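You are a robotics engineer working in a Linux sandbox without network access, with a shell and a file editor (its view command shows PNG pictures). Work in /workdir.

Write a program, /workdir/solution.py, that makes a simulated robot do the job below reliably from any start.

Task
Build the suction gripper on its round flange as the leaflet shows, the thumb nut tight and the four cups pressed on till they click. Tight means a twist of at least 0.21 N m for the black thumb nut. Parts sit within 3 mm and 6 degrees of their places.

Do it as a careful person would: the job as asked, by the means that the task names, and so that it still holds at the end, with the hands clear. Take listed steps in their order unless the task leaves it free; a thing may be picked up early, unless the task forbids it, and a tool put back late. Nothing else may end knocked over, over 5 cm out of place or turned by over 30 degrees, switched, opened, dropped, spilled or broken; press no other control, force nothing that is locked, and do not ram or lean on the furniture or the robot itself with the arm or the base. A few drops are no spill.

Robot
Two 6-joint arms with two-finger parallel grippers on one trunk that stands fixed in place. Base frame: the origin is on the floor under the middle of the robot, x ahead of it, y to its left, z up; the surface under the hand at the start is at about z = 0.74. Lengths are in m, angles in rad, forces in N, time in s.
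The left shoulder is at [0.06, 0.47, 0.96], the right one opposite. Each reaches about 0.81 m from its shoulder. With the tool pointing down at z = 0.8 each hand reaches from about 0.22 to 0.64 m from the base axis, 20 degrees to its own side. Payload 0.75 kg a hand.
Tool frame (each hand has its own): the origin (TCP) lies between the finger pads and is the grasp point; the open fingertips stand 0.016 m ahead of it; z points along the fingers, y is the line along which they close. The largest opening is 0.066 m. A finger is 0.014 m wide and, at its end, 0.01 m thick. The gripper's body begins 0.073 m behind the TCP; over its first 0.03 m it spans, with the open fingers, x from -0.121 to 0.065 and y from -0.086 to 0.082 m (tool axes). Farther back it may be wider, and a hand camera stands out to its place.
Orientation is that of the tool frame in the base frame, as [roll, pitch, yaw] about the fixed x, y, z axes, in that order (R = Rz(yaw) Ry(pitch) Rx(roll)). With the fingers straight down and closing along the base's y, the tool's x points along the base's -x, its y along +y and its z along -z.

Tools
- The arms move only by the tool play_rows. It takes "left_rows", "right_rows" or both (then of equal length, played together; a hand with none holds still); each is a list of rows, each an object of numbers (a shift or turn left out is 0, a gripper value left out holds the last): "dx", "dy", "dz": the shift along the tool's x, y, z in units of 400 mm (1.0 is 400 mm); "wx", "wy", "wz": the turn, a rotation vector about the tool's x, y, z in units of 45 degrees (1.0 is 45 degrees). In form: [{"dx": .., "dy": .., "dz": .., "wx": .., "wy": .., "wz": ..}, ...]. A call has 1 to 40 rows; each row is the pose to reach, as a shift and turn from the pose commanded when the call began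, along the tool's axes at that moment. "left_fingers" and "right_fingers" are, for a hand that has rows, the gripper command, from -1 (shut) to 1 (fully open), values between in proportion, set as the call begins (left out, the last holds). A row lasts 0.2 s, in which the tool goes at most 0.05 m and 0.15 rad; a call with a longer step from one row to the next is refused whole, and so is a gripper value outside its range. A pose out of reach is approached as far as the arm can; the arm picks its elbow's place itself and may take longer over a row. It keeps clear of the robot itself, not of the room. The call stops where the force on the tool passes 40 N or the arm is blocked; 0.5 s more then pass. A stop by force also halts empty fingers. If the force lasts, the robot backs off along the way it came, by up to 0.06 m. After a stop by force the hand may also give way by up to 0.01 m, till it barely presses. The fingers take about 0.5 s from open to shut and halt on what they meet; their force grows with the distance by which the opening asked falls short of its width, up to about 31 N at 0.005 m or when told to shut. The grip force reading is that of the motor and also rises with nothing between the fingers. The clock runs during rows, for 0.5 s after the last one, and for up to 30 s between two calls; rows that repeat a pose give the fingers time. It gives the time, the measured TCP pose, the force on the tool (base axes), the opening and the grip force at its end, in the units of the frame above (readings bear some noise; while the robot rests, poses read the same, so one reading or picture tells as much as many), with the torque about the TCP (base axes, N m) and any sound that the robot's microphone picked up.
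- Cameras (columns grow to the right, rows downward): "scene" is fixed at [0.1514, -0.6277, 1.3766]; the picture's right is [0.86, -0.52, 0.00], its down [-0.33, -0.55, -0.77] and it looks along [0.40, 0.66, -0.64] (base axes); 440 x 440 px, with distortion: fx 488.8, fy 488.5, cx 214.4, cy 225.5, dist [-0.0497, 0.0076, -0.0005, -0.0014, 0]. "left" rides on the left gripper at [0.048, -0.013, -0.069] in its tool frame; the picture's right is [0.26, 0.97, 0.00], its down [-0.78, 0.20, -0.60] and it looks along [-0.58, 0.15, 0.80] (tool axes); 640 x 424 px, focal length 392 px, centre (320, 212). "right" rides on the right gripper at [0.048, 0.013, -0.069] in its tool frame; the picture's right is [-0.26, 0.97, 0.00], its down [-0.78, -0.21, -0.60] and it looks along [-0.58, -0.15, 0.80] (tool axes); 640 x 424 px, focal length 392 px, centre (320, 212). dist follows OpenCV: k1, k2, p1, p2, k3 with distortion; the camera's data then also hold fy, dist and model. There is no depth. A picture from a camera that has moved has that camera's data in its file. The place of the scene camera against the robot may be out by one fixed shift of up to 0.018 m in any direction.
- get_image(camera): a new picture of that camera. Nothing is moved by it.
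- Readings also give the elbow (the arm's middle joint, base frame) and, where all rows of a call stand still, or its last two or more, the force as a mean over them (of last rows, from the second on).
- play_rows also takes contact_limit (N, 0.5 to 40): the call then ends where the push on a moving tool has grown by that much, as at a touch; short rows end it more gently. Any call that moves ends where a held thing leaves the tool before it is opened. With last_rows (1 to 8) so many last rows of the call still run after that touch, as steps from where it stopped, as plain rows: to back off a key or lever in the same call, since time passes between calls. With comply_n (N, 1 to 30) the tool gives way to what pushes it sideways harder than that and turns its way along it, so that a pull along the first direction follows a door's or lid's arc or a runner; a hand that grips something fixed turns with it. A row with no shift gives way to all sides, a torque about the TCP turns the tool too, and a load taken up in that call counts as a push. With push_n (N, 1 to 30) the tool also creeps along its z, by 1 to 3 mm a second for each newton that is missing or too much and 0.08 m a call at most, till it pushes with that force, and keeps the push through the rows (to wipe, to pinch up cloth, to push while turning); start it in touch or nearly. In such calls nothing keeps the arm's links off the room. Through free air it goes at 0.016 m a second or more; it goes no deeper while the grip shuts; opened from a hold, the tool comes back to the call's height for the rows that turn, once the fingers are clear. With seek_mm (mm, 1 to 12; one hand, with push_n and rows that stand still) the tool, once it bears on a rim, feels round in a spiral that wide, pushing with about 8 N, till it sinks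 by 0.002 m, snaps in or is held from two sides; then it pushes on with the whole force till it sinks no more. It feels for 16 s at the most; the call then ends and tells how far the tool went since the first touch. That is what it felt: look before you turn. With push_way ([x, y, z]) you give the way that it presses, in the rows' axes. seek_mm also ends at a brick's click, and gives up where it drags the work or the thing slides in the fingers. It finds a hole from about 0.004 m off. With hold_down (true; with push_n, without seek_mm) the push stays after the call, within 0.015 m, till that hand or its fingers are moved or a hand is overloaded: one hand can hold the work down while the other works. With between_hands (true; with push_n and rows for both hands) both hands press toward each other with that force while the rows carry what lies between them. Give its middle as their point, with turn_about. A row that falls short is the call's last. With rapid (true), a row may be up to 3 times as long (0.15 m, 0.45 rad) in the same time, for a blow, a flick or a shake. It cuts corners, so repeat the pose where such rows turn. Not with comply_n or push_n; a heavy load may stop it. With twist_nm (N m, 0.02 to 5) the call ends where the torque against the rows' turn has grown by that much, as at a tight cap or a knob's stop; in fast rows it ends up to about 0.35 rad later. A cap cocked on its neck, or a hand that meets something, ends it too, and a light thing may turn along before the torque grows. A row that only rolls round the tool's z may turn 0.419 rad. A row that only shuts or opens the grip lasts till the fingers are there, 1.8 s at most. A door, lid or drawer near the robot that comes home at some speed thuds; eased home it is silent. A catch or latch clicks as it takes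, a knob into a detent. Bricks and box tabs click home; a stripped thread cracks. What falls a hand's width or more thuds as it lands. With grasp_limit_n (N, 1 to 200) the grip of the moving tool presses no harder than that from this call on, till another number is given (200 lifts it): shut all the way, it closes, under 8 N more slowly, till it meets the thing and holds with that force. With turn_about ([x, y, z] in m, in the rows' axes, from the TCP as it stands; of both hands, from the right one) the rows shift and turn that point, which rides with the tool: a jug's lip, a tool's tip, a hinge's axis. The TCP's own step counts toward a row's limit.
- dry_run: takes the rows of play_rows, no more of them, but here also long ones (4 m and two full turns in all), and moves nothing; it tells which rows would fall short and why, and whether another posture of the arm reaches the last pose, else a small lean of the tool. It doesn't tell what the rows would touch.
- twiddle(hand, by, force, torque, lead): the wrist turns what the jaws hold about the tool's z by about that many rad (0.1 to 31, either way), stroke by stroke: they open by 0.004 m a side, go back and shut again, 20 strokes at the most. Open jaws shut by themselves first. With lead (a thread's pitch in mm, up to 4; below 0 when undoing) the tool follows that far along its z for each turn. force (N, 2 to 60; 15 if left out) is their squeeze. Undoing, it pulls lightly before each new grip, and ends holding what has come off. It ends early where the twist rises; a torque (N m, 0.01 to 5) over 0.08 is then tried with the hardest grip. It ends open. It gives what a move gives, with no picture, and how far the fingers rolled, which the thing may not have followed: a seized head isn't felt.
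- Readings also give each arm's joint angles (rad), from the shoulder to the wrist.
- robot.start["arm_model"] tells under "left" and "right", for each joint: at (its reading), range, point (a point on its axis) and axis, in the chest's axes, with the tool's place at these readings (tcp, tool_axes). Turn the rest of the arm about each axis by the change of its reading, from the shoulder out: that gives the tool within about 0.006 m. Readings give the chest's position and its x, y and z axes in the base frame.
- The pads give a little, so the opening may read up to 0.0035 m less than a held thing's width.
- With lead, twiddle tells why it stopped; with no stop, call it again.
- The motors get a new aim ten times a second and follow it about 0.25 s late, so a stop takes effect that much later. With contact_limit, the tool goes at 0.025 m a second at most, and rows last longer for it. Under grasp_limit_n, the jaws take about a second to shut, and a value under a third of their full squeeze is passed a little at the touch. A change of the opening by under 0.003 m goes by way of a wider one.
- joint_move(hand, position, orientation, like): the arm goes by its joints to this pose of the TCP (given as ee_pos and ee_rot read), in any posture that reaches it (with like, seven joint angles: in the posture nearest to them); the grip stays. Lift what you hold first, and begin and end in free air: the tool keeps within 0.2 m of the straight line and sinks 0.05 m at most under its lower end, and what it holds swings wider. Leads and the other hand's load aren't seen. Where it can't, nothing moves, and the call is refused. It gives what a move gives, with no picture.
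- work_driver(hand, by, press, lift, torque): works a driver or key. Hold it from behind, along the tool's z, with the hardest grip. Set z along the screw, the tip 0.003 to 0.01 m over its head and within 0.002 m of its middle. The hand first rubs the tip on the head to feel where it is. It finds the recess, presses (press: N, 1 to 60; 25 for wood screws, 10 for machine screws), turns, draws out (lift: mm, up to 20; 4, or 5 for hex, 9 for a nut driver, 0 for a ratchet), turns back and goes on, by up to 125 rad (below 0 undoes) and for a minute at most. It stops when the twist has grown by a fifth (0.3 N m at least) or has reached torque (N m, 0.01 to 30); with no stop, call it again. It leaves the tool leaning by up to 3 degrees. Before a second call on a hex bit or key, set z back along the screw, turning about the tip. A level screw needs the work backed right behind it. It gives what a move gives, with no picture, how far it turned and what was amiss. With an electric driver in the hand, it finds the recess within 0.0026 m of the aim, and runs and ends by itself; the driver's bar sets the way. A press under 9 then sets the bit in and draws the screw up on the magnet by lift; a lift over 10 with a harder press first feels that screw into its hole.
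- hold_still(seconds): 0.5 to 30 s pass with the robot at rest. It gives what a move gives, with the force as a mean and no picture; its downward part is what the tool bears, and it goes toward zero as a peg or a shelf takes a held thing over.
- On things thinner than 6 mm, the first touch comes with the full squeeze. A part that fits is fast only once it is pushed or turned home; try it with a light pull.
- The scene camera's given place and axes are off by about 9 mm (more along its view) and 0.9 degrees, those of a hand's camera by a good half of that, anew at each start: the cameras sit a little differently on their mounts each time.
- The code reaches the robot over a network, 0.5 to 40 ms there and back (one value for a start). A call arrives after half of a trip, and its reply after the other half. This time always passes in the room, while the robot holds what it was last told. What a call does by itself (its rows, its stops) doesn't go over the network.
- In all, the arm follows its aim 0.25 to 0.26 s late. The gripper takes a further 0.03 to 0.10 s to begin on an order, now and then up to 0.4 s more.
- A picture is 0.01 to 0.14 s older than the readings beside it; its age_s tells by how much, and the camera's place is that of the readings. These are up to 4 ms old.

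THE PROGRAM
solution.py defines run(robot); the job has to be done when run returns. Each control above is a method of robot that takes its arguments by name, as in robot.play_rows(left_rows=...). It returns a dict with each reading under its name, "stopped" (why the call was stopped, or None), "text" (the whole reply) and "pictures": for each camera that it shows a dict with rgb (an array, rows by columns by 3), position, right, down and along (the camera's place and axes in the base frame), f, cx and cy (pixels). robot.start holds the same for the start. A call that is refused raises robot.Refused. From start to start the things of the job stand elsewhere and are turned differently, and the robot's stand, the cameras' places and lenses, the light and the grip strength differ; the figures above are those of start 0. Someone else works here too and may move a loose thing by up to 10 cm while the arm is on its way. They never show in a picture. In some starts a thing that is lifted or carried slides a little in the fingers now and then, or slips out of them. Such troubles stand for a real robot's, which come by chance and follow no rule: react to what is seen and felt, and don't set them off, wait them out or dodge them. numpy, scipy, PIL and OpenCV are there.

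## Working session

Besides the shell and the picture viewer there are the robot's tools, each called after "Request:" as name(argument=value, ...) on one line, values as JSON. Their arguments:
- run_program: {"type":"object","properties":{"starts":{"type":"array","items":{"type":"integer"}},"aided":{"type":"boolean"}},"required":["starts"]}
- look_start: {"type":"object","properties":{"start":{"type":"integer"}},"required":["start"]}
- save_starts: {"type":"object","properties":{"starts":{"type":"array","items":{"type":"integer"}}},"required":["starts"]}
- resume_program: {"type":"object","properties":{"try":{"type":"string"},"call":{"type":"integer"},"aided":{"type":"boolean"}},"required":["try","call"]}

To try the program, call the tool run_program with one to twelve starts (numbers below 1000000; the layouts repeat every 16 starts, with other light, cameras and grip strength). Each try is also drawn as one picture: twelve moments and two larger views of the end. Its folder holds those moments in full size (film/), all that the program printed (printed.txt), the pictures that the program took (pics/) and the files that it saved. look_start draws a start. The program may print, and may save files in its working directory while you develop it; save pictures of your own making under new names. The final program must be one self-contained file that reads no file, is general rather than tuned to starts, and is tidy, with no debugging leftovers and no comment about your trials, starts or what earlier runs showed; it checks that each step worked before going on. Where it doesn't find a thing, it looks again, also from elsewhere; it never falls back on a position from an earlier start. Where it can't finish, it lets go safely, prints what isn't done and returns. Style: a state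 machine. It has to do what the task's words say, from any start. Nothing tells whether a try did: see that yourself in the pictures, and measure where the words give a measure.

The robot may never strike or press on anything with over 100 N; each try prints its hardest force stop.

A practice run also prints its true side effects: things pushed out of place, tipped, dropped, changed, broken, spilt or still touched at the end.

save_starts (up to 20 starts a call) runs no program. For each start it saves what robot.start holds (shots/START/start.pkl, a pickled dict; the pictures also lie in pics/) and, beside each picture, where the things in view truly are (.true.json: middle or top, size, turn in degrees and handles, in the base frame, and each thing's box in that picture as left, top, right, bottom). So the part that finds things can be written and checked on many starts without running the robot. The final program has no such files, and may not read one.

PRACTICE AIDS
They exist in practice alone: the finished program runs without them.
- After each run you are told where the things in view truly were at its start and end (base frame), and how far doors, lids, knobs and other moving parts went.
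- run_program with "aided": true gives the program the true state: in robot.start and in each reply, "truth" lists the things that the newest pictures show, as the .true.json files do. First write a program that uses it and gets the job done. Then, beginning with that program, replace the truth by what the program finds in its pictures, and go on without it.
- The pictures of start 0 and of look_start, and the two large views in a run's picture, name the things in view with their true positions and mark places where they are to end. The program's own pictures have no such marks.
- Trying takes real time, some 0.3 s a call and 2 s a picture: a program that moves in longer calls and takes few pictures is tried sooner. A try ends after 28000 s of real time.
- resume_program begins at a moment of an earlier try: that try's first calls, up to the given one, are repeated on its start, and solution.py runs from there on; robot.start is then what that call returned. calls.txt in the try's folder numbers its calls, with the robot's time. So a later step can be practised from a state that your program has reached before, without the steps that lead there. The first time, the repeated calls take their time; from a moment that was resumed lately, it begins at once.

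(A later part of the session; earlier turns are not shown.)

```bash
cd /workdir && cat src/a_math.py src/b_shapes.py
```

```text
"""Builds the suction gripper: pins, gasket, frame, washer, thumb nut, four cups.

Lengths are in mm and angles in rad; poses are 4x4 matrices in the base frame.
The hand cameras find the parts by fitting their edges. The same fits calibrate
the arms, whose readings are off by several degrees. A state machine (Job) then
mounts one part after the other and checks each by sight and by feel.
"""
import math
from collections import Counter
from contextlib import contextmanager
from dataclasses import dataclass, field, replace
from itertools import product

import cv2
import numpy as np

# ---------------------------------------------------------------- poses

UP = np.array([0.0, 0.0, 1.0])
DOWN = np.diag([-1.0, 1.0, -1.0])   # fingers straight down, camera towards -x
deg = math.radians
norm = np.linalg.norm


def rot_x(a):
    c, s = math.cos(a), math.sin(a)
    return np.array([[1, 0, 0], [0, c, -s], [0, s, c]])


def rot_y(a):
    c, s = math.cos(a), math.sin(a)
    return np.array([[c, 0, s], [0, 1, 0], [-s, 0, c]])


def rot_z(a):
    c, s = math.cos(a), math.sin(a)
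    return np.array([[c, -s, 0], [s, c, 0], [0, 0, 1]])


def rot(vector):
    return cv2.Rodrigues(np.asarray(vector, float))[0]


def rotvec(R):
    v = np.array([R[2, 1] - R[1, 2], R[0, 2] - R[2, 0], R[1, 0] - R[0, 1]]) / 2
    angle = math.atan2(norm(v), (np.trace(R) - 1) / 2)
    if angle > 3:
        return cv2.Rodrigues(np.ascontiguousarray(R))[0].ravel()
    return v / np.sinc(angle / math.pi)


def pose(R=None, p=(0, 0, 0)):
    T = np.eye(4)
    if R is not None:
        T[:3, :3] = R
    T[:3, 3] = p
    return T


def inv(T):
    return pose(T[:3, :3].T, -T[:3, :3].T @ T[:3, 3])


def apply(T, points):
    return np.asarray(points) @ T[:3, :3].T + T[:3, 3]


def shifted(T, by):
    return pose(T[:3, :3], T[:3, 3] + by)


def nudged(T, twist):
    """T shifted by twist[:3] and turned by twist[3:] about its origin, in the outer axes."""
    return pose(rot(twist[3:]) @ T[:3, :3], T[:3, 3] + twist[:3])


def gap(A, B):
    """The twist that nudges A to B."""
    return np.r_[B[:3, 3] - A[:3, 3], rotvec(B[:3, :3] @ A[:3, :3].T)]


def carry(a, b):
    """The matrix that turns a small twist about the point a into the same one about b."""
    A = np.eye(6)
    A[:3, 3:] = -np.cross(np.eye(3), b - a)
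    return A


def unit(v):
    return v / (norm(v, axis=-1, keepdims=True) + 1e-12)


def wrap(a, period=2 * math.pi):
    return (a + period / 2) % period - period / 2


def heading(v):
    return math.atan2(v[1], v[0])


def lean_of(T):
    """The angle between the z of T and the vertical."""
    return math.acos(np.clip(T[2, 2], -1, 1))


def turn_onto(a, b):
    """The least rotation that takes the unit vector a to b."""
    axis = np.cross(a, b)
    if norm(axis) < 1e-9:
        return np.eye(3) if a @ b > 0 else rot(unit(np.cross(a, [0.6, 0.8, 0.0])) * math.pi)
    return rot(unit(axis) * math.atan2(norm(axis), a @ b))


# ---------------------------------------------------------------- kinematics

SHOULDER = {"left": np.array([60.0, 470.0, 960.0]), "right": np.array([60.0, -470.0, 960.0])}
UPPER_ARM = np.array([59.6, 0.0, 300.0])
FOREARM = 300.0
WRIST_TO_TCP = 199.8
JOINT_LOW = np.array([-3.05, -1.81, 0.035, -3.05, -1.83, -3.05])
JOINT_HIGH = np.array([3.05, 1.22, 3.10, 3.05, 2.19, 3.05])


def forward(side, q):
    """The TCP pose for the six joint angles."""
    R = rot_z(q[0]) @ rot_y(q[1])
    p = SHOULDER[side] + R @ UPPER_ARM
    R = R @ rot_y(q[2])
    p = p + R[:, 2] * FOREARM
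    R = R @ rot_z(q[3]) @ rot_y(q[4]) @ rot_z(q[5])
    return pose(R, p + R[:, 2] * WRIST_TO_TCP)


def inverse(side, T):
    """Joint angles with the elbow up and the wrist bent down; a far pose gives a straight arm."""
    w = T[:3, 3] - WRIST_TO_TCP * T[:3, 2] - SHOULDER[side]
    upper, crank = norm(UPPER_ARM), math.atan2(UPPER_ARM[0], UPPER_ARM[2])
    bend = math.acos(np.clip((w @ w - upper ** 2 - FOREARM ** 2) / (2 * upper * FOREARM), -1, 1))
    waist = heading(w)
    shoulder = (math.atan2(math.hypot(w[0], w[1]), w[2]) - crank
                - math.atan2(FOREARM * math.sin(bend), upper + FOREARM * math.cos(bend)))
    M = (rot_z(waist) @ rot_y(shoulder + bend + crank)).T @ T[:3, :3]
    return np.array([waist, shoulder, bend + crank, math.atan2(M[1, 2], M[0, 2]),
                     math.acos(np.clip(M[2, 2], -1, 1)), math.atan2(M[2, 1], -M[2, 0])])


def read_pose(reply, side):
    roll, pitch, yaw = reply[side + "_ee_rot"]
    return pose(rot_z(yaw) @ rot_y(pitch) @ rot_x(roll), np.array(reply[side + "_ee_pos"]) * 1000)


# ---------------------------------------------------------------- shapes


def ring(x, y, z, r, spacing=2.0):
    """Points and tangents of a level circle."""
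    n = max(14, int(2 * math.pi * r / spacing))
    a = (np.arange(n) + 0.5) * 2 * math.pi / n
    return np.c_[x + r * np.cos(a), y + r * np.sin(a), z + 0 * a, -np.sin(a), np.cos(a), 0 * a]


def line(a, b, spacing=2.5):
    """Points and tangents of a straight edge."""
    a, b = np.array(a, float), np.array(b, float)
    n = max(2, int(norm(b - a) / spacing))
    u = (np.arange(n)[:, None] + 0.5) / n
    return np.c_[a + (b - a) * u, np.tile(unit(b - a), (n, 1))]


def outline(x0, x1, y0, y1, z, spacing=2.5):
    c = [(x0, y0, z), (x1, y0, z), (x1, y1, z), (x0, y1, z)]
    return np.vstack([line(c[i - 1], c[i], spacing) for i in range(4)])


def uprights(x0, x1, y0, y1, z0, z1):
    return np.vstack([line((x, y, z0), (x, y, z1)) for x in (x0, x1) for y in (y0, y1)])


class Shape:
    """A solid of boxes (x0, x1, y0, y1, z0, z1) and cones (x, y, r0, r1, z0, z1), and its edges."""

    def __init__(self, edges, boxes=(), cones=(), period=0.0):
        self.edges = np.vstack(edges)
        self.boxes = np.array(boxes, float).reshape(-1, 6)
        self.cones = np.array(cones, float).reshape(-1, 6)
        self.period = period    # the turn after which it looks the same; 0 if it is round
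        skins = [np.vstack([outline(*b[:4], z, 5)[:, :3] for z in b[4:]]) for b in self.boxes]
        skins += [np.vstack([ring(x, y, z0, r0)[:, :3], ring(x, y, z1, r1)[:, :3]])
                  for x, y, r0, r1, z0, z1 in self.cones]
        self.flanks = np.array([(x, y, r0 + (r1 - r0) * (z - z0) / (z1 - z0), z, (r1 - r0) / (z1 - z0))
                                for x, y, r0, r1, z0, z1 in self.cones if z1 - z0 > 4.5
                                for z in np.arange(z0 + 0.8, z1 - 0.5, 1.5)]).reshape(-1, 5).T
        self.skins = skins
        self.skin = np.vstack(skins)
        self.height = self.skin[:, 2].max()
        self.radius = norm(self.skin[:, :2], axis=1).max()
        self.middle = np.array([0, 0, self.height / 2])
        self.size = math.hypot(self.radius, self.height / 2)

    def contours(self, eye):
        """The fixed edges and the silhouette lines of the cones, as seen from the eye."""
        x, y, r, z, slope = self.flanks
        ex, ey = eye[0] - x, eye[1] - y
        cosine = (r + slope * (eye[2] - z)) / (np.hypot(ex, ey) + 1e-9)
        angles = np.arctan2(ey, ex) + np.array([[-1], [1]]) * np.arccos(np.minimum(np.maximum(cosine, -1), 1))
        c, s = np.cos(angles), np.sin(angles)
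        flanks = np.stack([x + r * c, y + r * s, z + 0 * c, slope * c, slope * s, 1 + 0 * c], -1)
        return np.concatenate([self.edges, *flanks[:, np.abs(cosine) < 1]])

    def hides(self, points, eye, skin=0.06):
        """Which points this solid hides from the eye."""
        p = points.T
        d = eye[:, None] - p + 1e-9
        hidden = np.zeros(len(points), bool)
        if len(self.boxes):
            t0, t1 = (self.boxes[:, ::2, None] + skin - p) / d, (self.boxes[:, 1::2, None] - skin - p) / d
            near, far = np.minimum(t0, t1).max(1), np.maximum(t0, t1).min(1)
            hidden |= (np.maximum(near, 0) < np.minimum(far, 1)).any(0)
        if len(self.cones):
            x, y, r0, r1, z0, z1 = self.cones.T[:, :, None]
            t0, t1 = (z0 + skin - p[2]) / d[2], (z1 - skin - p[2]) / d[2]
            near, far = np.maximum(np.minimum(t0, t1), 0), np.minimum(np.maximum(t0, t1), 1)
            slope = (r1 - r0) / (z1 - z0)
            x, y, r, dr = p[0] - x, p[1] - y, r0 - skin + slope * (p[2] - z0), slope * d[2]
            a, b, c = d[0] ** 2 + d[1] ** 2 - dr ** 2, x * d[0] + y * d[1] - r * dr, x * x + y * y - r * r
            t = np.array([near, far, np.minimum(np.maximum(-b / (a + 1e-9), near), far)])
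            hidden |= ((near < far) & (((a * t + 2 * b) * t + c).min(0) < 0)).any(0)
        return hidden

    def distance(self, points, skip=0):
        """Roughly how far the points are from the solid, leaving out its first few boxes."""
        best = np.full(len(points), np.inf)
        for b in self.boxes[skip:]:
            best = np.minimum(best, norm(np.maximum(np.maximum(b[::2] - points, points - b[1::2]), 0), axis=1))
        for x, y, r0, r1, z0, z1 in self.cones:
            z = np.clip(points[:, 2], z0, z1)
            out = np.hypot(points[:, 0] - x, points[:, 1] - y) - r0 - (r1 - r0) * (z - z0) / (z1 - z0)
            best = np.minimum(best, np.hypot(np.maximum(out, 0), points[:, 2] - z))
        return best


HOLE_X = 27.0       # the pins stand this far to either side of the stud
BLOCK_TOP = 42.0
STUD_TOP = 74.0
BARBS = [(x, y) for x in (-55.0, 55.0) for y in (-34.0, 34.0)]
BARB_TOP = 36.0
BOARD_PEGS = [(x, 30.0) for x in (-75.0, -25.0, 25.0, 75.0)]

SHAPES = {
    "flange": Shape(
        [ring(0, 0, 9.6, 51.7, 3.5), outline(-38, 38, -19.9, 19.9, BLOCK_TOP), uprights(-38, 38, -19.9, 19.9, 12, 40)]
        + [ring(x, 0, BLOCK_TOP, 4.2, 1.3) for x in (-HOLE_X, HOLE_X)]
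        + [ring(x, y, 11.2, 4.85) for x in (-20, 20) for y in (-36, 36)],
        boxes=[(-38, 38, -19.9, 19.9, 9.6, BLOCK_TOP)],
        cones=[(0, 0, 51.7, 51.7, 0, 9.6), (0, 0, 3.7, 3.7, BLOCK_TOP, STUD_TOP)], period=math.pi),
    "pin": Shape([ring(0, 0, 30, 2.85, 1), ring(0, 0, 29, 3.95, 1.2), ring(0, 0, 1, 3.95), ring(0, 0, 0, 2.85)],
                 cones=[(0, 0, 2.85, 3.95, 0, 1), (0, 0, 3.95, 3.95, 1, 29), (0, 0, 3.95, 2.85, 29, 30)]),
    "gasket": Shape(
        [outline(-37.8, 37.8, -16.8, 16.8, 3.9)] + [ring(x, 0, 3.9, 4.75, 1.5) for x in (-HOLE_X, 0, HOLE_X)],
        boxes=[(-37.8, 37.8, -16.8, 16.8, 0, 3.9)], period=math.pi),
    "frame": Shape(
        [line((-45, y, 11.3), (45, y, 11.3)) for y in (-15.9, 15.9)]
        + [line((s * 64.8, -45.7, 11.3), (s * 64.8, 45.7, 11.3)) for s in (-1, 1)]
        + [line((s * 45, t * 16, 11.3), (s * 45, t * 45.7, 11.3)) for s in (-1, 1) for t in (-1, 1)]
        + [line((s * 45, t * 45.7, 11.3), (s * 64.8, t * 45.7, 11.3)) for s in (-1, 1) for t in (-1, 1)]
        + [ring(x, 0, 11.3, 4.5, 1.3) for x in (-HOLE_X, 0, HOLE_X)]
        + [ring(x, y, 35.3, 3.4) for x, y in BARBS],
        boxes=[(-45, 45, -15.9, 15.9, 0, 11.3), (-64.8, -45, -45.7, 45.7, 0, 11.3), (45, 64.8, -45.7, 45.7, 0, 11.3)],
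        cones=[c for x, y in BARBS for c in ((x, y, 6.05, 6.05, 17, 24.9), (x, y, 3.4, 3.4, 24.9, 35.3),
                                             (x, y, 7.5, 7.5, 12.6, 17))], period=math.pi),
    "washer": Shape([ring(0, 0, 4, 12, 1.5), ring(0, 0, 4, 4.1, 1.2)], cones=[(0, 0, 12, 12, 0, 4)]),
    "nut": Shape([ring(0, 0, 15, 15.7), ring(0, 0, 0, 15.7), ring(0, 0, 15, 4, 1.2), ring(0, 0, 0, 4, 1.2)],
                 cones=[(0, 0, 15.7, 15.7, 0, 15)]),
    "cup": Shape([ring(0, 0, 27.4, 16.6), ring(0, 0, 15.5, 14.2), ring(0, 0, 0, 8.35)],
                 cones=[(0, 0, 8.35, 8.35, 0, 12.5), (0, 0, 8.35, 14.2, 12.5, 15.5),
                        (0, 0, 14.2, 7.7, 15.5, 19.3), (0, 0, 7.7, 16.6, 19.3, 27.4)]),
    "board": Shape(
        [outline(-100, 100, -60, 60, 8, 4), outline(-90, -0.2, -45, -21, 17.8, 4), outline(46, 57.7, -52, -15, 17.8, 4)]
        + [ring(x, -33, 17.8, 4.5) for x in (-70, -25)],
        boxes=[(-100, 100, -60, 60, 0, 8), (-90, -0.2, -45, -21, 8, 17.8), (46, 57.7, -52, -15, 8, 17.8)],
        cones=[(x, y, 3.5, 3.5, 8, 17.8) for x, y in BOARD_PEGS], period=2 * math.pi),
    "rest": Shape([outline(-21.9, 21.9, -19.8, 19.8, 13.8), uprights(-21.9, 21.9, -19.8, 19.8, 0, 13.8)],
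                  boxes=[(-21.9, 21.9, -19.8, 19.8, 0, 13.8)], period=math.pi),
}


@dataclass
class Kind:
    """How things of one kind show in a picture, and how they may lie."""
    count: int
    colour: str
    level: float        # the height of the coloured patch
    area: float         # and its size
    tips: tuple = ()    # the angles (degrees) by which one may lie tipped, besides upright
    clear: float = 0.7          # the support beyond which no other pose need be tried
    off_colour: float = 0.3     # what an edge counts that lacks the colour


KINDS = {
    "board": Kind(1, "wood", 8, 24000),
    "flange": Kind(1, "metal", 14, 9500),
    "frame": Kind(1, "blue", 9, 7200, (12, 25, 90, 180), 0.55),
    "gasket": Kind(1, "red", 5, 2500, (15, 30, 45, 65)),
    "cup": Kind(4, "orange", 19, 1050, (70, 180, 35, 110, 145)),
    "rest": Kind(1, "wood", 9, 2200, (), 0.6),
    "nut": Kind(1, "black", 9, 1000, (20, 45, 90), 0.5),
    "washer": Kind(1, "metal", 3, 450, (20, 45, 70)),
    "pin": Kind(2, "metal", 29.5, 55, (90, 65), 0.5, 0.8),
}


@dataclass(eq=False)
class Thing:
    kind: str
    pose: np.ndarray
    tipped: bool = False
    riders: list = field(default_factory=list)      # the parts mounted on it

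    @property
    def shape(self):
        return SHAPES[self.kind]

    @property
    def middle(self):
        return apply(self.pose, self.shape.middle)

    @property
    def skin(self):
        return apply(self.pose, self.shape.skin)

    @property
    def group(self):
        return [self] + self.riders

    def distance(self, points, skip=0):
        return self.shape.distance(apply(inv(self.pose), points), skip)

    def put(self, T):
        """Gives the thing a new pose; its riders go along."""
        motion = T @ inv(self.pose)
        for thing in self.riders:
            thing.pose = motion @ thing.pose
        self.pose = T


# One finger in the tool frame, with y counted from its pad: its corners and its sharpest edges.
TIP = np.array([3.3, 0.0, 16.2])    # the middle between the fingertips
FINGER = np.array([(-1.6, 0, 16.2), (8.3, 0, 16.2), (8.3, 2, 16.2), (-1.6, 2, 16.2), (14.3, 15.3, -14),
                   (-28.4, 7.4, -58), (8.3, 7.4, -58), (23, 34.7, -58), (-28.4, 34.7, -58)])
FINGER_EDGES = np.vstack([line((-2.3, 0.15, 14.2), (-18.29, 4.6, -30), 1.5), line((0, 0, 16.24), (7, 0, 16.24), 0.6),
                          line((8.87, 3.33, 13), (14.25, 15.25, -14), 1.2)])


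def both_fingers(points, opening):
    """Points of one finger (with or without tangents), placed on either finger."""
    placed = points.copy()
    placed[:, 1] += opening / 2
    return placed, placed * np.array([1, -1, 1, 1, -1, 1])[:points.shape[1]]
```

```bash
cd /workdir && cat src/g_scene.py
```

```text
# ---------------------------------------------------------------- the things on the table

STANDING = np.array([20, 20, 0.3, 0.004, 0.004, 0.5])     # how far a fit may move a thing that stands on its level
LYING = np.array([20, 20, 1, 0.06, 0.06, 0.5])
ANY_WAY = np.array([20, 20, 10, 0.4, 0.4, 0.5])
SEATED = np.array([0.4, 0.4, 1.5, 0.01, 0.01, 0.01])
IN_HAND = np.array([0.7, 0.3, 1.2, 0.01, 0.08, 0.01])     # in the tool's axes
VIEW_SPREAD = np.r_[0.3, 0.3, 0.3, np.full(3, deg(0.06))]
SHAPE_SPREAD = np.r_[0.15, 0.15, 0.15, 0.006, 0.006, 0.003]
SURE = 0.42     # the support that a thing needs to count as found
STILL_THERE = 0.3       # and to count as seen again where it was
SLAB_EDGE, SLAB_HEIGHT = 196.0, 96.0    # of the robot's stand


def grid(reach, step):
    steps = np.arange(-(reach // step), reach // step + 1) * step
    return np.array([(x, y, 0.0) for x in steps for y in steps if math.hypot(x, y) <= reach * 1.1])


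def softened(H, b, spread):
    """Normal equations, weakened by an error of that spread which all their data share."""
    K = np.linalg.inv(np.eye(len(b)) + H * spread ** 2)
    return K @ H, K @ b


def support(thing, views, others, offsets=np.zeros((1, 3)), blur=0.7):
    """For each offset of the thing, how well the views bear it out; 1 at the most."""
    total = np.zeros((2, len(offsets)))
    for view in views:
        for member in thing.group:
            total += view.support(member, others, offsets, blur)
    return total[0] / (total[1] + 12)


def fit(thing, views, others, spread, reaches=(7, 5, 3, 2, 2), axes=np.eye(3), start=None):
    """Moves the thing till its edges lie on those of the pictures. The spread about the start is in those axes."""
    start, axes = thing.pose if start is None else start, np.kron(np.eye(2), axes)
    for reach in reaches:
        H = axes @ np.diag(spread ** -2.0) @ axes.T
        b = H @ gap(start, thing.pose)
        for view in views:
            for member in thing.group:
                match = view.match(view.facing(member, others), member.pose, reach)
                dH, db = softened(*view.equations(match, member.pose, reach / 4), SHAPE_SPREAD * 2)
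                A = carry(thing.pose[:3, 3], member.pose[:3, 3])
                H, b = H + A.T @ dH @ A, b + A.T @ db
        thing.put(nudged(thing.pose, -np.linalg.solve(H, b)))


def snap_to(thing, views, others, offsets, turns):
    """Puts the thing at the best of these offsets and turns; the smaller ones win a near tie."""
    start, best = thing.pose, (-1.0, thing.pose)
    for turn in turns:
        thing.put(nudged(start, np.r_[0, 0, 0, turn]))
        scores = support(thing, views, others, offsets, 2.0) * (1 - 0.3 * min(norm(turn), 0.2))
        scores *= 1 - 0.15 * np.minimum(norm(offsets, axis=1) / 12, 1)
        best = max(best, (scores.max(), shifted(thing.pose, offsets[scores.argmax()])), key=lambda pair: pair[0])
    thing.put(best[1])


def refit(thing, views, others, slides, spread, axes=np.eye(3), margin=0.15):
    """Fits the thing from where it is and from the likeliest of the slides, which has to do better by the margin.

    Returns the slide that was taken.
    """
    start, fits = thing.pose, []
    likeliest = slides[np.argmax(support(thing, views, others, slides @ axes.T, 2.0) / (1 + slides[:, 0] ** 2 / 30))]
    for slide, handicap in ((np.zeros(3), 0.0), (likeliest, margin)):
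        thing.put(shifted(start, axes @ slide))
        fit(thing, views, others, spread, axes=axes)
        fits.append((support(thing, views, others)[0] - handicap, thing.pose, slide))
    log('    refit', likeliest, '%.2f %.2f' % (fits[0][0], fits[1][0] + margin))  # dev
    _, best, slide = max(fits, key=lambda entry: entry[0])
    thing.put(best)
    return slide


def attitudes(kind, tips):
    """The rotations worth trying for a thing that is tipped by one of these angles."""
    shape = SHAPES[kind]
    for tip in tips:
        if shape.period:
            step = 7.0 / shape.radius if tip == 0 else deg(15)
            leans = [np.eye(3)] if tip == 0 else [rot_x(deg(tip)), rot_y(deg(tip))]
            turns = np.arange(0, shape.period if tip in (0, 180) else 2 * math.pi, step)
        else:
            leans = [rot_x(deg(tip))]
            turns = [0.0] if tip in (0, 180) else np.arange(0, 2 * math.pi, deg(20))
        yield from (rot_z(turn) @ lean for turn in turns for lean in leans)


def resting(kind, R, xy, level):
    """The pose with this rotation whose middle is over xy and whose lowest point is on the level."""
    shape = SHAPES[kind]
    return pose(R, np.r_[xy - (R @ shape.middle)[:2], level - (shape.skin @ R[2]).min()])


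class Scene:
    """What is known of the table: the things on it, where it is free, and the arms' errors."""

    def __init__(self, arms):
        self.arms = arms
        self.things = []
        self.open = np.ones(CHART_SIZE[::-1], bool)     # the cells of the chart where parts can be
        self.heights = np.zeros(CHART_SIZE[::-1])       # of what stands around the work place

    def all(self, kind):
        return [thing for thing in self.things if thing.kind == kind]

    def missing(self):
        return [kind for kind, looks in KINDS.items() if len(self.all(kind)) < looks.count]

    def floor(self, points):
        """The height of the table under the points, or of the board where that lies."""
        levels = np.full(len(points), TABLE)
        for board in self.all("board"):
            levels += 8 * (board.distance(points * (1, 1, 0) + UP * (TABLE + 4)) < 0.5)
        return levels

    def level(self, xy):
        return self.floor(np.r_[xy, 0][None])[0]

    def room(self, points, ignored=()):
        """How far the points keep from the things and from what stands around; the floor doesn't count."""
        cells = np.clip(np.rint((points[:, :2] - CHART_FROM) / CELL), 0, np.array(CHART_SIZE) - 1).astype(int)
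        heights = self.heights[cells[:, 1], cells[:, 0]]
        best = np.min((points[:, 2] - TABLE - heights)[heights > 0] / 2, initial=40.0)
        for thing in self.things:
            near = norm(points - thing.middle, axis=1) < thing.shape.size + best
            if near.any() and thing not in ignored:
                best = min(best, thing.distance(points[near], thing.kind == "board").min())
        return best

    def study(self, views):
        """Calibrates the arms and finds the things, from the views of a first look round."""
        for arm in self.arms.values():
            arm.find_mount([view for view in views if view.side == arm.side])
        self.align_roughly(views)
        self.map_table(views)
        for kind in ("board", "flange", "frame", "gasket", "cup"):
            self.search(kind, views, rough=True)
        self.calibrate(views)
        self.things = []
        self.map_table(views)
        for kind in KINDS:
            self.search(kind, views)
        self.calibrate(views, (3, 2, 2))
        self.map_heights(views)

    # calibration

    def adjust(self, H, b):
        """Adds what is known of the arms beforehand to the normal equations, solves them and corrects the arms."""
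        spans = {side: slice(17 * k, 17 * k + 17) for k, side in enumerate(self.arms)}
        for side, arm in self.arms.items():
            H[spans[side], spans[side]] += arm.certainty
            b[spans[side]] += arm.certainty @ (arm.errors - arm.expected)
        step = -np.linalg.solve(H, b)
        for side, arm in self.arms.items():
            arm.errors = arm.errors + step[spans[side]]
        return step[34:]

    def camera_slopes(self, view, size):
        J, first = np.zeros((6, size)), 17 * list(self.arms).index(view.side)
        J[:, first:first + 17] = self.arms[view.side].sensitivity(view.joints)
        return J

    def place(self, views):
        for view in views:
            self.arms[view.side].place(view)

    def align_roughly(self, views):
        """Corrects the arms till like patches of colour in different views fall on the same spots."""
        self.place(views)
        blobs = [(view, kind, uv) for view in views for kind in KINDS if kind != "board" for uv in view.blobs(kind)]
        pairs = [(i, j) for i, a in enumerate(blobs) for j, b in enumerate(blobs[:i])
                 if a[1] == b[1] and a[0] is not b[0]]
        for scale in (40, 30, 20, 14, 10, 7, 5, 4):
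            slopes = {view: self.camera_slopes(view, 34) for view in views}
            spots, Js = [], []
            for view, kind, uv in blobs:
                spots.append(view.on_level(uv, TABLE + KINDS[kind].level))
                ray = spots[-1] - view.eye
                Js.append(np.c_[np.eye(2), -ray[:2] / ray[2]] @ carry(view.eye, spots[-1])[:3] @ slopes[view])
            H, b = np.zeros((34, 34)), np.zeros(34)
            for i, j in pairs:
                error, J = (spots[i] - spots[j])[:2], Js[i] - Js[j]
                weight = 1 / (1 + error @ error / scale ** 2) ** 2 / (scale * 2 * KINDS[blobs[i][1]].count)
                H, b = H + weight * J.T @ J, b + weight * J.T @ error
            self.adjust(H, b)
            self.place(views)

    def calibrate(self, views, reaches=(8, 6, 4, 3, 2)):
        """Fits the arms' errors, the things and the views together to the edges."""
        size = 34 + 6 * (len(self.things) + len(views))
        for reach in reaches:
            H, b = np.zeros((size, size)), np.zeros(size)
            spans = {item: slice(34 + 6 * k, 40 + 6 * k) for k, item in enumerate(self.things + views)}
            for thing in self.things:
                H[spans[thing], spans[thing]] += np.diag((ANY_WAY if thing.tipped else STANDING) ** -2.0)
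                if not thing.tipped:
                    error = np.r_[0, 0, thing.pose[2, 3] - self.level_of(thing), np.cross(UP, thing.pose[:3, 2])]
                    b[spans[thing]] += error / STANDING ** 2
            for view in views:
                H[spans[view], spans[view]] += np.diag(VIEW_SPREAD ** -2)
                b[spans[view]] += view.slip / VIEW_SPREAD ** 2
                camera = self.camera_slopes(view, size)
                camera[:, spans[view]] = np.eye(6)
                for thing in filter(view.sees, self.things):
                    match = view.match(view.facing(thing, self.things), thing.pose, reach)
                    dH, db = softened(*view.equations(match, thing.pose, reach / 4), SHAPE_SPREAD)
                    J = -carry(view.eye, thing.pose[:3, 3]) @ camera
                    J[:, spans[thing]] = np.eye(6)
                    H, b = H + J.T @ dH @ J, b + J.T @ db
            steps = self.adjust(H, b).reshape(-1, 6)
            for thing, step in zip(self.things, steps):
                thing.pose = nudged(thing.pose, step)
            for view, step in zip(views, steps[len(self.things):]):
                view.slip = view.slip + step
            self.place(views)

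    def level_of(self, thing):
        return TABLE if thing.kind == "board" else self.level(thing.pose[:2, 3])

    # finding

    def chart(self, views, colour, z, known=(), unseen=0.0):
        """For each cell, the share of the views that show the colour there, leaving out known things."""
        total = np.zeros(CHART_SIZE[::-1] + (2,), np.float32)
        for view in views:
            clear = ~view.blind & ~view.silhouettes(known, 3)
            total += view.from_above(np.dstack([clear & view.coloured(colour), clear]), z)
        return (total[..., 0] + 0.1 * unseen) / (total[..., 1] + 0.1)

    def map_table(self, views):
        """Wide stretches without any mat are the leaflet, the floor or someone else's place."""
        other = (self.chart(views, "mat", TABLE) < 0.25).astype(np.uint8)
        wide = cv2.morphologyEx(other, cv2.MORPH_OPEN, np.ones((71, 71), np.uint8))
        for _ in range(6):
            wide = cv2.dilate(wide, np.ones((5, 5), np.uint8)) & other
        self.open = cv2.dilate(wide, np.ones((5, 5), np.uint8)) == 0

    def map_heights(self, views):
        """The leaflet rises from its front edge, and what isn't mat to the far sides is someone else's."""
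        x, y = (CHART_FROM[k] + CELL * np.arange(CHART_SIZE[k]) for k in (0, 1))
        behind = np.maximum.accumulate(~self.open & (x > 540), axis=1)
        heights = np.minimum(np.cumsum(behind, axis=1) * CELL * math.tan(deg(60)), 280)
        strange = (self.chart(views, "mat", TABLE, self.things, 1.0) < 0.25) & (np.abs(y) > 450)[:, None]
        heights = np.maximum(heights, 70 * cv2.morphologyEx(strange.astype(np.uint8), cv2.MORPH_OPEN, np.ones((5, 5))))
        self.heights = cv2.dilate(heights, np.ones((5, 5)))
        self.heights[:, x < SLAB_EDGE] = SLAB_HEIGHT

    def track(self, thing, views, reach=12.0, turn=0.15):
        """Finds a thing again near where it was. Returns whether it is there."""
        start = thing.pose
        step = 5 / thing.shape.radius if thing.shape.period or thing.tipped else 1.0
        turns = UP * np.arange(-(turn // step), turn // step + 1)[:, None] * step
        snap_to(thing, views, self.things, grid(reach, 1.5 + reach / 50), turns)
        fit(thing, views, self.things, LYING if thing.tipped else STANDING)
        if support(thing, views, self.things)[0] < STILL_THERE:
            thing.put(start)
            return False
        return True

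    def regain(self, thing, views):
        """Finds a thing again, with all that is on it, after it has slid or turned far. Returns whether it was found."""
        start, top = thing.pose, max(thing.group, key=lambda member: member.shape.radius)
        middle = top.middle[:2]
        for xy in [middle] + self.spots(top.kind, views, 3, top.pose[2, 3] - TABLE, thing.group):
            thing.put(shifted(start, np.r_[xy - middle, 0]))
            if self.track(thing, views, 16, math.pi) and support(thing, views, self.things)[0] > SURE:
                return True
        thing.put(start)
        return False

    def fit_frame(self, views):
        """The mounted frame has some play on the pins."""
        for frame in self.all("flange")[0].riders:
            if frame.kind == "frame":
                fit(frame, views, self.things, STANDING, (3, 2, 2))

    def height_over(self, thing, views, most):
        """How far the thing is above where it is thought to be; infinite if it isn't seen there at all."""
        start = thing.pose
        refit(thing, views, self.things, UP * np.arange(2.0, most)[:, None], SEATED, margin=0.05)
        height, seen = thing.pose[2, 3] - start[2, 3], support(thing, views, self.things)[0] > STILL_THERE
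        log('    height', gap(start, thing.pose), 'sup %.2f' % support(thing, views, self.things)[0])  # dev
        return height if seen else math.inf

    def spots(self, kind, views, most, height=0.0, ignored=()):
        """The likeliest places for a thing of that kind at that height, by its colour."""
        looks = KINDS[kind]
        known = [thing for thing in self.things if (thing.kind != "board" or kind == "rest") and thing not in ignored]
        radius = math.sqrt(looks.area / math.pi) / CELL
        likely = np.zeros(CHART_SIZE[::-1], np.float32)
        for level in (looks.level, looks.level + 8, 7) if kind == "pin" else (looks.level,):
            chart = self.chart(views, looks.colour, TABLE + height + level, known)
            patch = cv2.GaussianBlur(chart * self.open, (0, 0), 0.7 * radius)
            likely = np.maximum(likely, patch - cv2.GaussianBlur(chart, (0, 0), 1.6 * radius + 2))
        likely *= self.open & (np.abs(CHART_FROM[1] + CELL * np.arange(CHART_SIZE[1])) < 520)[:, None]
        found = []
        while len(found) < most and likely.max() > 0.04:
            found.append(cv2.minMaxLoc(likely)[3])
            cv2.circle(likely, found[-1], int(1.5 * radius + 2), 0, -1)
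        return [CHART_FROM + CELL * np.array(cell) for cell in found]

    def try_at(self, kind, xy, views, tips, blur=0.7):
        """The thing of that kind near xy that the views bear out best, and its support."""
        shape, level = SHAPES[kind], TABLE if kind == "board" else self.level(xy)
        offsets = grid(5 + shape.radius / 4, 1.5 + shape.radius / 40)
        guesses = [Thing(kind, resting(kind, R, xy, level), R[2, 2] < 1) for R in attitudes(kind, tips)]
        views = sorted((v for v in views if v.sees(guesses[0])), key=lambda v: norm(v.eye - guesses[0].middle))[:6]
        scores = [support(guess, views[:4], self.things, offsets, 2.0) for guess in guesses]
        best = (None, -1.0)
        for k in np.argsort([-score.max() for score in scores])[:2 if tips == (0,) else 5]:
            guess = guesses[k]
            guess.pose = shifted(guess.pose, offsets[scores[k].argmax()])
            fit(guess, views, self.things, ANY_WAY if guess.tipped else STANDING)
            best = max(best, (guess, support(guess, views, self.things, blur=blur)[0]), key=lambda pair: pair[1])
        return best

    def search(self, kind, views, rough=False):
        """Looks for the missing things of that kind, upright ones first, and adds those that it finds."""
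        looks = KINDS[kind]
        while len(self.all(kind)) < looks.count:
            before = len(self.things)
            spots = self.spots(kind, views, looks.count - len(self.all(kind)) + (0 if rough else 5))
            found = []
            for xy in spots:
                found.append(self.try_at(kind, xy, views, (0,), 2.0 if rough else 0.7))
                self.admit(*found[-1], 0.2 if rough else looks.clear)
                if len(self.all(kind)) == looks.count:
                    return
            if len(self.things) > before:
                continue
            for xy in spots[:3] if looks.tips and not rough else ():
                thing, score = self.try_at(kind, xy, views, looks.tips)
                found.append((thing, score - 0.12))
                if score > looks.clear + 0.12:
                    break
            if not found or not self.admit(*max(found, key=lambda pair: pair[1]), SURE):
                return

    def admit(self, thing, score, needed):
        """Adds the thing if it is borne out well enough and lies neither in another nor in the table."""
        crowds = any(other.distance(thing.middle[None])[0] < 1 for other in self.things if other.kind != "board")
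        if score < needed or crowds or thing.skin[:, 2].min() < TABLE - 3:
            return False
        self.things.append(thing)
        return True
```

```bash
cd /workdir && cat src/h_plan.py
```

```text
# ---------------------------------------------------------------- grasps and where they fit


def patch(x0, x1, y0, y1, z, spacing):
    xs, ys = (np.linspace(a, b, 2 + int((b - a) / spacing)) for a, b in ((x0, x1), (y0, y1)))
    return np.array([(x, y, z) for x in xs for y in ys])


FINGER_POINTS = np.vstack([
    patch(np.interp(z, (-58, 16.2), (-28.4, -1.6)), np.interp(z, (-58, 16.2), (23, 8.3)),
          np.interp(z, (-58, 16.2), (7.4, 0)), np.interp(z, (-58, 16.2), (34.7, 2)), z, 4 + (16 - z) / 6)
    for z in (16.2, 12, 7, 1, -6, -14, -24, -35, -46, -58)])
BODY_POINTS = np.vstack([patch(-121, 65, -86, 86, -73, 16), outline(-121, 65, -86, 86, -103, 25)[:, :3],
                         patch(28, 66, -36, 36, -57, 14)] + [ring(0, 0, z, 55, 25)[:, :3] for z in (-150, -200, -240)])
FARTHEST_WRIST = 594.0
LEAST_ROOM = 1.5
SHOVE = 40.0
EASY, HARD = 7.0, 20.0      # costs: of an errand that needs no second thought, and of one that is a last resort


def hand_points(opening):
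    return np.vstack([*both_fingers(FINGER_POINTS, opening), BODY_POINTS])


@dataclass(eq=False)
class Grasp:
    hold: np.ndarray    # the thing's pose in the tool frame
    width: float
    cost: float         # what speaks against it
    exact: bool         # whether the thing can be mounted in this grasp
    give: float         # by how much the fingers may stop short

    def fits(self, opening):
        return -3.5 < opening - self.width < 1.5


def grasps(spot, pad, width, slants, steepest, cost=0.0, turn=0.0, give=2.0):
    """Grasps with a spot of the thing at the pad point, the hand slanting by these angles about its closing line."""
    found = []
    for slant in slants:
        R = rot_z(turn) @ rot_y(deg(slant)) @ DOWN
        found.append(Grasp(inv(pose(R, spot - R @ pad)), width, cost, abs(slant) <= steepest, give))
    return found


SLANTS = np.arange(-60, 61, 7.5)
GRASPS = {
    "pin": grasps((0, 0, 20.5), (3.3, 0, 13.7), 7.8, SLANTS, 45, give=2.5),
    "gasket": [grasp for x in (0, -14, 14, -29, 29) for grasp in
               grasps((x, 0, 1.5), (3.3, 0, 15.5), 33.6, SLANTS[2:-2], 23 - abs(x), abs(x) / 15, give=3.0)],
    "frame": [grasp for x in (0, -18, 18) for grasp in
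              grasps((x, 0, 6), (3.3, 0, 13), 31.8, SLANTS[2:-2], 15 - abs(x), abs(x) / 12)]
    + [grasp for y in (-36, -28, 28, 36) for grasp in
       grasps((55, y, 6), (3.3, 0, 13), 19.8, SLANTS[2:-2], -1, abs(y) / 10, deg(90))],
    "washer": grasps((0, 0, 1.5), (3.3, 0, 15.5), 24, SLANTS, 23, give=3.0),
    "nut": grasps((0, 0, 7.5), (3, 0, 12), 31.6, SLANTS, 30),
    "cup": grasps((0, 0, 27), (2, 0, 3), 31, SLANTS, 38, give=5.0)
    + grasps((0, 0, 6), (3.3, 0, 13), 16.7, np.r_[120:241:7.5], -1, 1.0),
    "flange": grasps((0, 0, 28), (2, 0, 6), 39.8, SLANTS[2:-2], -1)
    + [grasp for turn in range(30, 180, 30) for grasp in
       grasps((0, 0, 62), (3.3, 0, 11), 7.4, SLANTS[2:-2], -1, 4.0, deg(turn))],
}
SCREWING = grasps((0, 0, 10), (0, 0, 12), 31.6, [0], 0)[0]      # the nut is on the axis that the hand rolls about
BOTH_WAYS_UP = ("pin", "gasket", "washer", "nut")
ALL_ROUND = np.arange(0, 2 * math.pi, deg(15))


def spins(kind):
    """The turns about its own axis that leave a thing looking the same."""
    return (0, math.pi) if SHAPES[kind].period else ALL_ROUND


def likenesses(thing):
    """All poses in which the thing would look as it does."""
    T, middle = thing.pose, thing.shape.middle
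    if not thing.shape.period:
        T = T @ pose(rot_z(math.atan2(T[2, 1], T[2, 0])))   # one of the spins is to have a level y
    ways = [T, T @ pose(rot_y(math.pi), 2 * middle)] if thing.kind in BOTH_WAYS_UP else [T]
    return [way @ pose(rot_z(spin)) for way in ways if len(ways) == 1 or way[2, 2] > -0.3 for spin in spins(thing.kind)]


def backed(T, distance):
    return shifted(T, -distance * T[:3, 2])


def wrist_of(arm, T):
    return T[:3, 3] - WRIST_TO_TCP * T[:3, 2] - SHOULDER[arm.side] - arm.errors[:3]


def strain(arm, T):
    """What speaks against a pose of the hand: its lean, a stretched arm, joints near their limits."""
    lean, reach = math.pi - lean_of(T), norm(wrist_of(arm, T))
    if lean > deg(56) or reach > FARTHEST_WRIST:
        return math.inf
    slack = arm.slack(T)
    if slack < 0.1:
        return math.inf
    return (lean / deg(22)) ** 2 + (max(reach - 530, 0) / 25) ** 2 + 4 * max(0.6 - slack, 0) ** 2


def drawn_in(arm, T, reach, farthest_x=math.inf):
    """The pose, brought nearer to the shoulder till the wrist is within that reach."""
    T = shifted(T, (min(farthest_x - T[0, 3], 0), 0, 0))
    while norm(wrist_of(arm, T)) > reach and norm(wrist_of(arm, T)[:2]) > 100:
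        T = shifted(T, -3 * unit(wrist_of(arm, T) * (1, 1, 0)))
    return T


def reach_of(arm, xy):
    return norm(xy - SHOULDER[arm.side][:2], axis=-1)


@dataclass
class Stance:
    """Poses of the hand and the thing, how far the fingers are to open there, and what speaks against it."""
    cost: float = math.inf
    tool: np.ndarray = None
    thing: np.ndarray = None
    opening: float = 0.0


@dataclass(eq=False)
class Seat:
    """Where a part belongs on the flange or the frame."""
    kind: str
    base: str
    place: tuple
    entry: float        # how far above its seat the part meets the hole, stud or barb
    enough: float       # how near to its seat it has to be brought before it is let go
    rests: float = 2.5  # and how near it has to lie afterwards
    part: Thing = None
    fast: bool = False  # whether the part has clicked or been tightened
    tries: int = 0


def leaflet():
    return ([Seat("pin", "flange", (x, 0, 28), 14, 7) for x in (-HOLE_X, HOLE_X)]
            + [Seat("gasket", "flange", (0, 0, 42), 32, 8), Seat("frame", "flange", (0, 0, 46), 28, 5),
               Seat("washer", "flange", (0, 0, 58), 16, 9), Seat("nut", "flange", (0, 0, 62), 12, 9.5, 10.5)]
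            + [Seat("cup", "frame", (x, y, 25.2), 11, 0) for x, y in BARBS])


@dataclass
class Errand:
    """A thing to be taken to its seat, or else to a spot on the table; without a grasp it is shoved there."""
    cost: float = math.inf
    arm: Arm = None
    thing: Thing = None
    grasp: Grasp = None
    take: Stance = None
    seat: Seat = None
    spot: np.ndarray = None
    tilt: float = 0.0
    left: np.ndarray = None     # the thing's pose there


def cheapest(options):
    return min(options, key=lambda option: option.cost)


@contextmanager
def supposing(thing, T):
    """Puts the thing at that pose for a while, in thought."""
    start = thing.pose
    thing.put(T)
    yield
    thing.put(start)


class Planner:
    """Finds errands, and poses for them that are in reach and keep clear of everything."""

    def __init__(self, scene):
        self.scene = scene
        self.arms = list(scene.arms.values())

    def seat_pose(self, seat):
        base = self.scene.all(seat.base)[0].pose
        return pose(rot_z(heading(base[:3, 0])), apply(base, seat.place))

    # stances

    def over_floor(self, T, opening):
        """The pose, drawn back as far as it takes to keep the fingertips off the floor; and how far that is."""
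        points = apply(T, np.vstack(both_fingers(FINGER_POINTS, opening)))
        short = max((self.scene.floor(points) + 0.7 - points[:, 2]).max(), 0) / -T[2, 2]
        return backed(T, short), short

    def crowding(self, T, opening, ignored=()):
        """What speaks against the hand being at T and backing away from there."""
        points = apply(T, hand_points(opening))
        body = points[-len(BODY_POINTS):]
        room = min(self.scene.room(np.vstack([points, points - 25 * T[:3, 2]]), ignored),
                   (body[:, 2] - self.scene.floor(body)).min() - 4)
        return math.inf if room < LEAST_ROOM else max(9 - room, 0) ** 2 / 10

    def stance(self, arm, grasp, poses, bound, ignored=(), clear_by=0.0):
        """The best way to hold a thing in one of these poses, if one costs less than the bound."""
        best, tools = Stance(bound), [T @ inv(grasp.hold) for T in poses]
        for cost, k in sorted((strain(arm, T), k) for k, T in enumerate(tools)):
            for spare, back in ((16, 0), (10, 0), (6, 0), (10, 1.2)):
                if cost >= best.cost:
                    break
                opening = min(grasp.width + spare, WIDEST)
                T, short = self.over_floor(backed(tools[k], back), opening)
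                short += back
                if short <= grasp.give:
                    crowding = self.crowding(shifted(T, UP * clear_by), opening, ignored)
                    best = cheapest([best, Stance(cost + short / 3 + back + crowding, T, poses[k], opening)])
        return best if best.tool is not None else Stance()

    def taking(self, arm, thing, grasp, bound=math.inf):
        return self.stance(arm, grasp, likenesses(thing), bound)

    def mounting(self, arm, thing, grasp, seat, bound=math.inf):
        poses = [self.seat_pose(seat) @ pose(rot_z(spin)) for spin in spins(seat.kind)]
        return self.stance(arm, grasp, poses, bound, thing.group, 7.0)

    def leaving(self, arm, thing, grasp, xy, tilt, bound=math.inf):
        """The stance with the thing on the table, tilted by that angle about the closing line."""
        poses = [resting(thing.kind, rot_z(turn) @ rot_y(tip), xy, TABLE) for turn in ALL_ROUND for tip in {tilt, -tilt}]
        return self.stance(arm, grasp, poses, bound, thing.group)

    # errands

    def direct(self, things, seats, bound=math.inf):
        """The best errand that takes one of the things to one of the seats, if one costs less than the bound."""
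        best = Errand(bound)
        for grasp in sorted((g for g in GRASPS[seats[0].kind] if g.exact), key=lambda g: g.hold[2, 2]):
            for arm in self.arms:
                takes = [self.taking(arm, thing, grasp, best.cost) for thing in things]
                take, thing = min(zip(takes, things), key=lambda pair: pair[0].cost)
                for seat in seats if take.cost < best.cost else ():
                    cost = take.cost + grasp.cost
                    cost += self.mounting(arm, thing, grasp, seat, best.cost - cost).cost
                    best = cheapest([best, Errand(cost, arm, thing, grasp, take, seat)])
        return best

    def to_spots(self, thing, arm, spots, costs, tilts=(0.0,)):
        """Errands that take the thing to a few of the best spots, each of which has its cost."""
        takes = [(self.taking(arm, thing, grasp), grasp) for grasp in GRASPS[thing.kind]]
        takes.sort(key=lambda pair: pair[0].cost + pair[1].cost)
        costs = costs.copy()
        for _ in range(6):
            best, spot = Errand(), spots[costs.argmin()]
            for (take, grasp), tilt in product(takes, tilts):
                cost = costs.min() + take.cost + grasp.cost + 2 * tilt
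                if cost < best.cost:
                    leave = self.leaving(arm, thing, grasp, spot, tilt, best.cost - cost)
                    best = cheapest([best, Errand(cost + leave.cost, arm, thing, grasp, take, None, spot, tilt, leave.thing)])
            yield best
            costs[norm(spots - spot, axis=1) < 35] = math.inf

    def ease(self, thing):
        """What it costs to pick the thing up at all; where it can't be, a figure that grows with its distance."""
        bound = HARD + max(min(reach_of(arm, thing.middle[:2]) for arm in self.arms) - 560, 0) / 5
        for grasp, arm in product(GRASPS[thing.kind], self.arms):
            bound = min(bound, grasp.cost + self.taking(arm, thing, grasp, bound - grasp.cost).cost)
        return bound

    def relay(self, thing, goals, onward):
        """The best errand that stands the thing in the open, in reach of the arm that serves the goals.

        Its cost includes what onward() tells with the thing there.
        """
        spots, room = self.free_spots(thing)
        near = {arm: reach_of(arm, np.array(goals)).min() for arm in self.arms}
        builders = [arm for arm in self.arms if near[arm] <= max(min(near.values()), 550)]
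        costs = np.where(room > 8, np.maximum(45 - room, 0) ** 2 / 400, math.inf) + np.maximum(300 - spots[:, 0], 0) / 25
        costs += np.maximum(np.min([reach_of(arm, spots) for arm in builders], 0) - 520, 0) ** 2 / 2500
        costs += norm(spots - thing.middle[:2], axis=1) / 500
        costs += np.maximum(140 - norm(spots - self.scene.all("flange")[0].middle[:2], axis=1), 0) / 15
        tilts = (0.0, deg(110)) if thing.kind == "cup" and lean_of(thing.pose) > deg(120) else (0.0,)
        errands = [errand for arm in self.arms for errand in
                   self.to_spots(thing, arm, spots, costs + np.maximum(reach_of(arm, spots) - 520, 0) ** 2 / 2500, tilts)]
        best = Errand()
        for errand in sorted(errands, key=lambda errand: errand.cost):
            if errand.cost < best.cost:
                with supposing(thing, errand.left):
                    best = cheapest([best, replace(errand, cost=errand.cost + (8 if errand.tilt else onward()))])
        return best

    def bring(self, thing, seats):
        """The best errand that stands the thing where it can be mounted from."""
        return self.relay(thing, [self.seat_pose(seat)[:2, 3] for seat in seats],
                          lambda: self.direct([thing], seats, HARD).cost)

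    def make_room(self, thing):
        """The best errand that takes another part out of the way of the hand that is to fetch this one."""
        best, flange, now = Errand(), self.scene.all("flange")[0], self.ease(thing)
        for other in self.scene.things:
            loose = other.kind in GRASPS and other is not thing and other not in flange.riders
            if loose and norm(other.middle - thing.middle) < 170 + other.shape.radius:
                with supposing(other, shifted(other.pose, -1000 * UP)):
                    helps = self.ease(thing) < now - 4
                if helps:
                    best = cheapest([best, self.relay(other, [flange.middle[:2]], lambda: self.ease(thing))])
        return best

    def move_flange(self, parts, urgency=1.0):
        """An errand that takes the flange to a better place for mounting the parts, if one is worth the trouble."""
        flange = self.scene.all("flange")[0]
        spots, room = self.free_spots(flange, flange.middle[:2])
        room += max(member.shape.radius for member in flange.group) - flange.shape.radius
        reaches = {arm: reach_of(arm, spots) for arm in self.arms}
        costs = np.maximum(45 - room, 0) ** 2 / 300 + np.maximum(280 - spots[:, 0], 0) / 10
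        costs += np.maximum(np.min(list(reaches.values()), 0) - 500, 0) ** 2 / 600
        costs += norm(spots - spots[-1], axis=1) / 200
        for part in parts:
            fetcher = min(self.arms, key=lambda arm: reach_of(arm, part.middle[:2]))
            costs += np.clip((reaches[fetcher] - 530) / 60, 0, 1) * urgency * max((part.shape.radius / 25) ** 2, 0.8)
        worth = np.where((costs < costs[-1] - 2) & (room > 8), costs, math.inf)
        return cheapest(errand for arm in self.arms for errand in
                        self.to_spots(flange, arm, spots, worth + np.maximum(reaches[arm] - 560, 0) ** 2 / 900))

    def shove(self, thing):
        """The best errand that pushes the thing with the shut fingers to where it is easier to pick up."""
        best, R, now = Errand(), thing.pose[:3, :3], self.ease(thing)
        if now < EASY:
            return best
        if thing.kind not in ("pin", "cup"):
            R = turn_onto(R[:, 2], UP * np.sign(R[2, 2])) @ R
        for way in (rot_z(turn)[:, 0] for turn in ALL_ROUND):
            room = self.scene.room(np.vstack([thing.skin + way * k * SHOVE for k in (0.5, 0.75, 1)]), thing.group)
            errand = self.behind(thing, way, best.cost) if room > 2 else Errand()
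            if errand.cost < best.cost:
                end = (thing.middle + way * (SHOVE - 6))[:2]
                with supposing(thing, resting(thing.kind, R, end, self.scene.level(end))):
                    onward = self.ease(thing)
                best = cheapest([best, replace(errand, cost=errand.cost + onward + max(20 - room, 0) / 3)])
        return best

    def behind(self, thing, way, bound):
        """The best shove of the thing along that way, if one costs less than the bound."""
        best, fingers = Errand(bound), np.vstack(both_fingers(FINGER_POINTS, 0))
        for arm, lean, roll, height in product(self.arms, (0, 15, 30, 38, 45), ALL_ROUND[::3], (0, 10, 17)):
            R = arm.facing(thing.middle, deg(lean), roll)[:3, :3]
            start = pose(R, np.r_[thing.middle[:2], self.scene.level(thing.middle[:2]) + height] - R @ TIP)
            start, cost = self.over_floor(start, 0)[0], height / 10
            if cost + strain(arm, start) > best.cost or thing.distance(apply(start, fingers) + UP).min() > 0:
                continue
            while thing.distance(apply(start, fingers)).min() < 6:
                start = shifted(start, -2 * way)
            for T in (shifted(start, way * k * SHOVE) for k in (0, 0.5, 1)):
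                cost += (strain(arm, T) + self.crowding(T, 0, thing.group) + self.over_floor(T, 0)[1] ** 2) / 3
            best = cheapest([best, Errand(cost, arm, thing, None, Stance(cost, start), None,
                                          (start[:3, 3] + way * SHOVE)[:2])])
        return best if best.arm else Errand()

    # ways

    def way(self, arm, goal):
        """Poses that take the hand up, over what is on the table and down to the goal."""
        start = arm.tool
        twist = gap(start, goal)
        if norm(twist[:2]) < 45 and norm(twist[3:]) < 0.3 and norm(twist[:2]) < 10 + abs(twist[2]):
            return [goal]
        line_of_flight = np.linspace(start[:2, 3], goal[:2, 3], 20)
        tops = [thing.skin[:, 2].max() for thing in self.scene.things
                if norm(line_of_flight - thing.middle[:2], axis=1).min() < thing.shape.radius + 150]
        cruise = max(tops + [TABLE + 45]) + 70
        ends = [shifted(T, UP * max(cruise - T[2, 3], 0)) for T in (start, goal)]
        return [drawn_in(arm, ends[0], FARTHEST_WRIST), drawn_in(arm, ends[0], 570, 540),
                drawn_in(arm, ends[1], 570, 540), drawn_in(arm, ends[1], FARTHEST_WRIST), goal]

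    def viewpoint(self, arm, target, roll, distance):
        """A pose from which the camera has the target just ahead of the fingers, as far as the arm allows."""
        poses = []
        for lean in (-15, 0, 15, 30):
            T = arm.facing(target, deg(lean), roll)
            T = shifted(T, target - apply(T @ arm.mount(), (0, -0.2 * distance, distance)))
            T[:3, 3] = np.clip(T[:3, 3], (260, -420, TABLE + 150), (540, 420, math.inf))
            poses.append(T)
        return drawn_in(arm, min(poses, key=lambda T: max(norm(wrist_of(arm, T)), 570)), 570)

    def free_spots(self, thing, *more):
        """Spots on the mat, and how far the thing would there be from the others."""
        spots = np.array([(x, y) for x in np.arange(265, 530, 10.0) for y in np.arange(-380, 381, 10.0)] + list(more))
        free = cv2.distanceTransform((self.scene.open & (self.scene.heights == 0)).astype(np.uint8), cv2.DIST_L2, 3)
        cells = np.rint((spots - CHART_FROM) / CELL).astype(int)
        room = free[cells[:, 1], cells[:, 0]] * CELL
        for other in self.scene.things:
            if other not in thing.group:
                shadow = cv2.convexHull(other.skin[:, :2].astype(np.float32))
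                room = np.minimum(room, [-cv2.pointPolygonTest(shadow, spot, True) for spot in spots.tolist()])
        return spots, room - max(member.shape.radius for member in thing.group)
```

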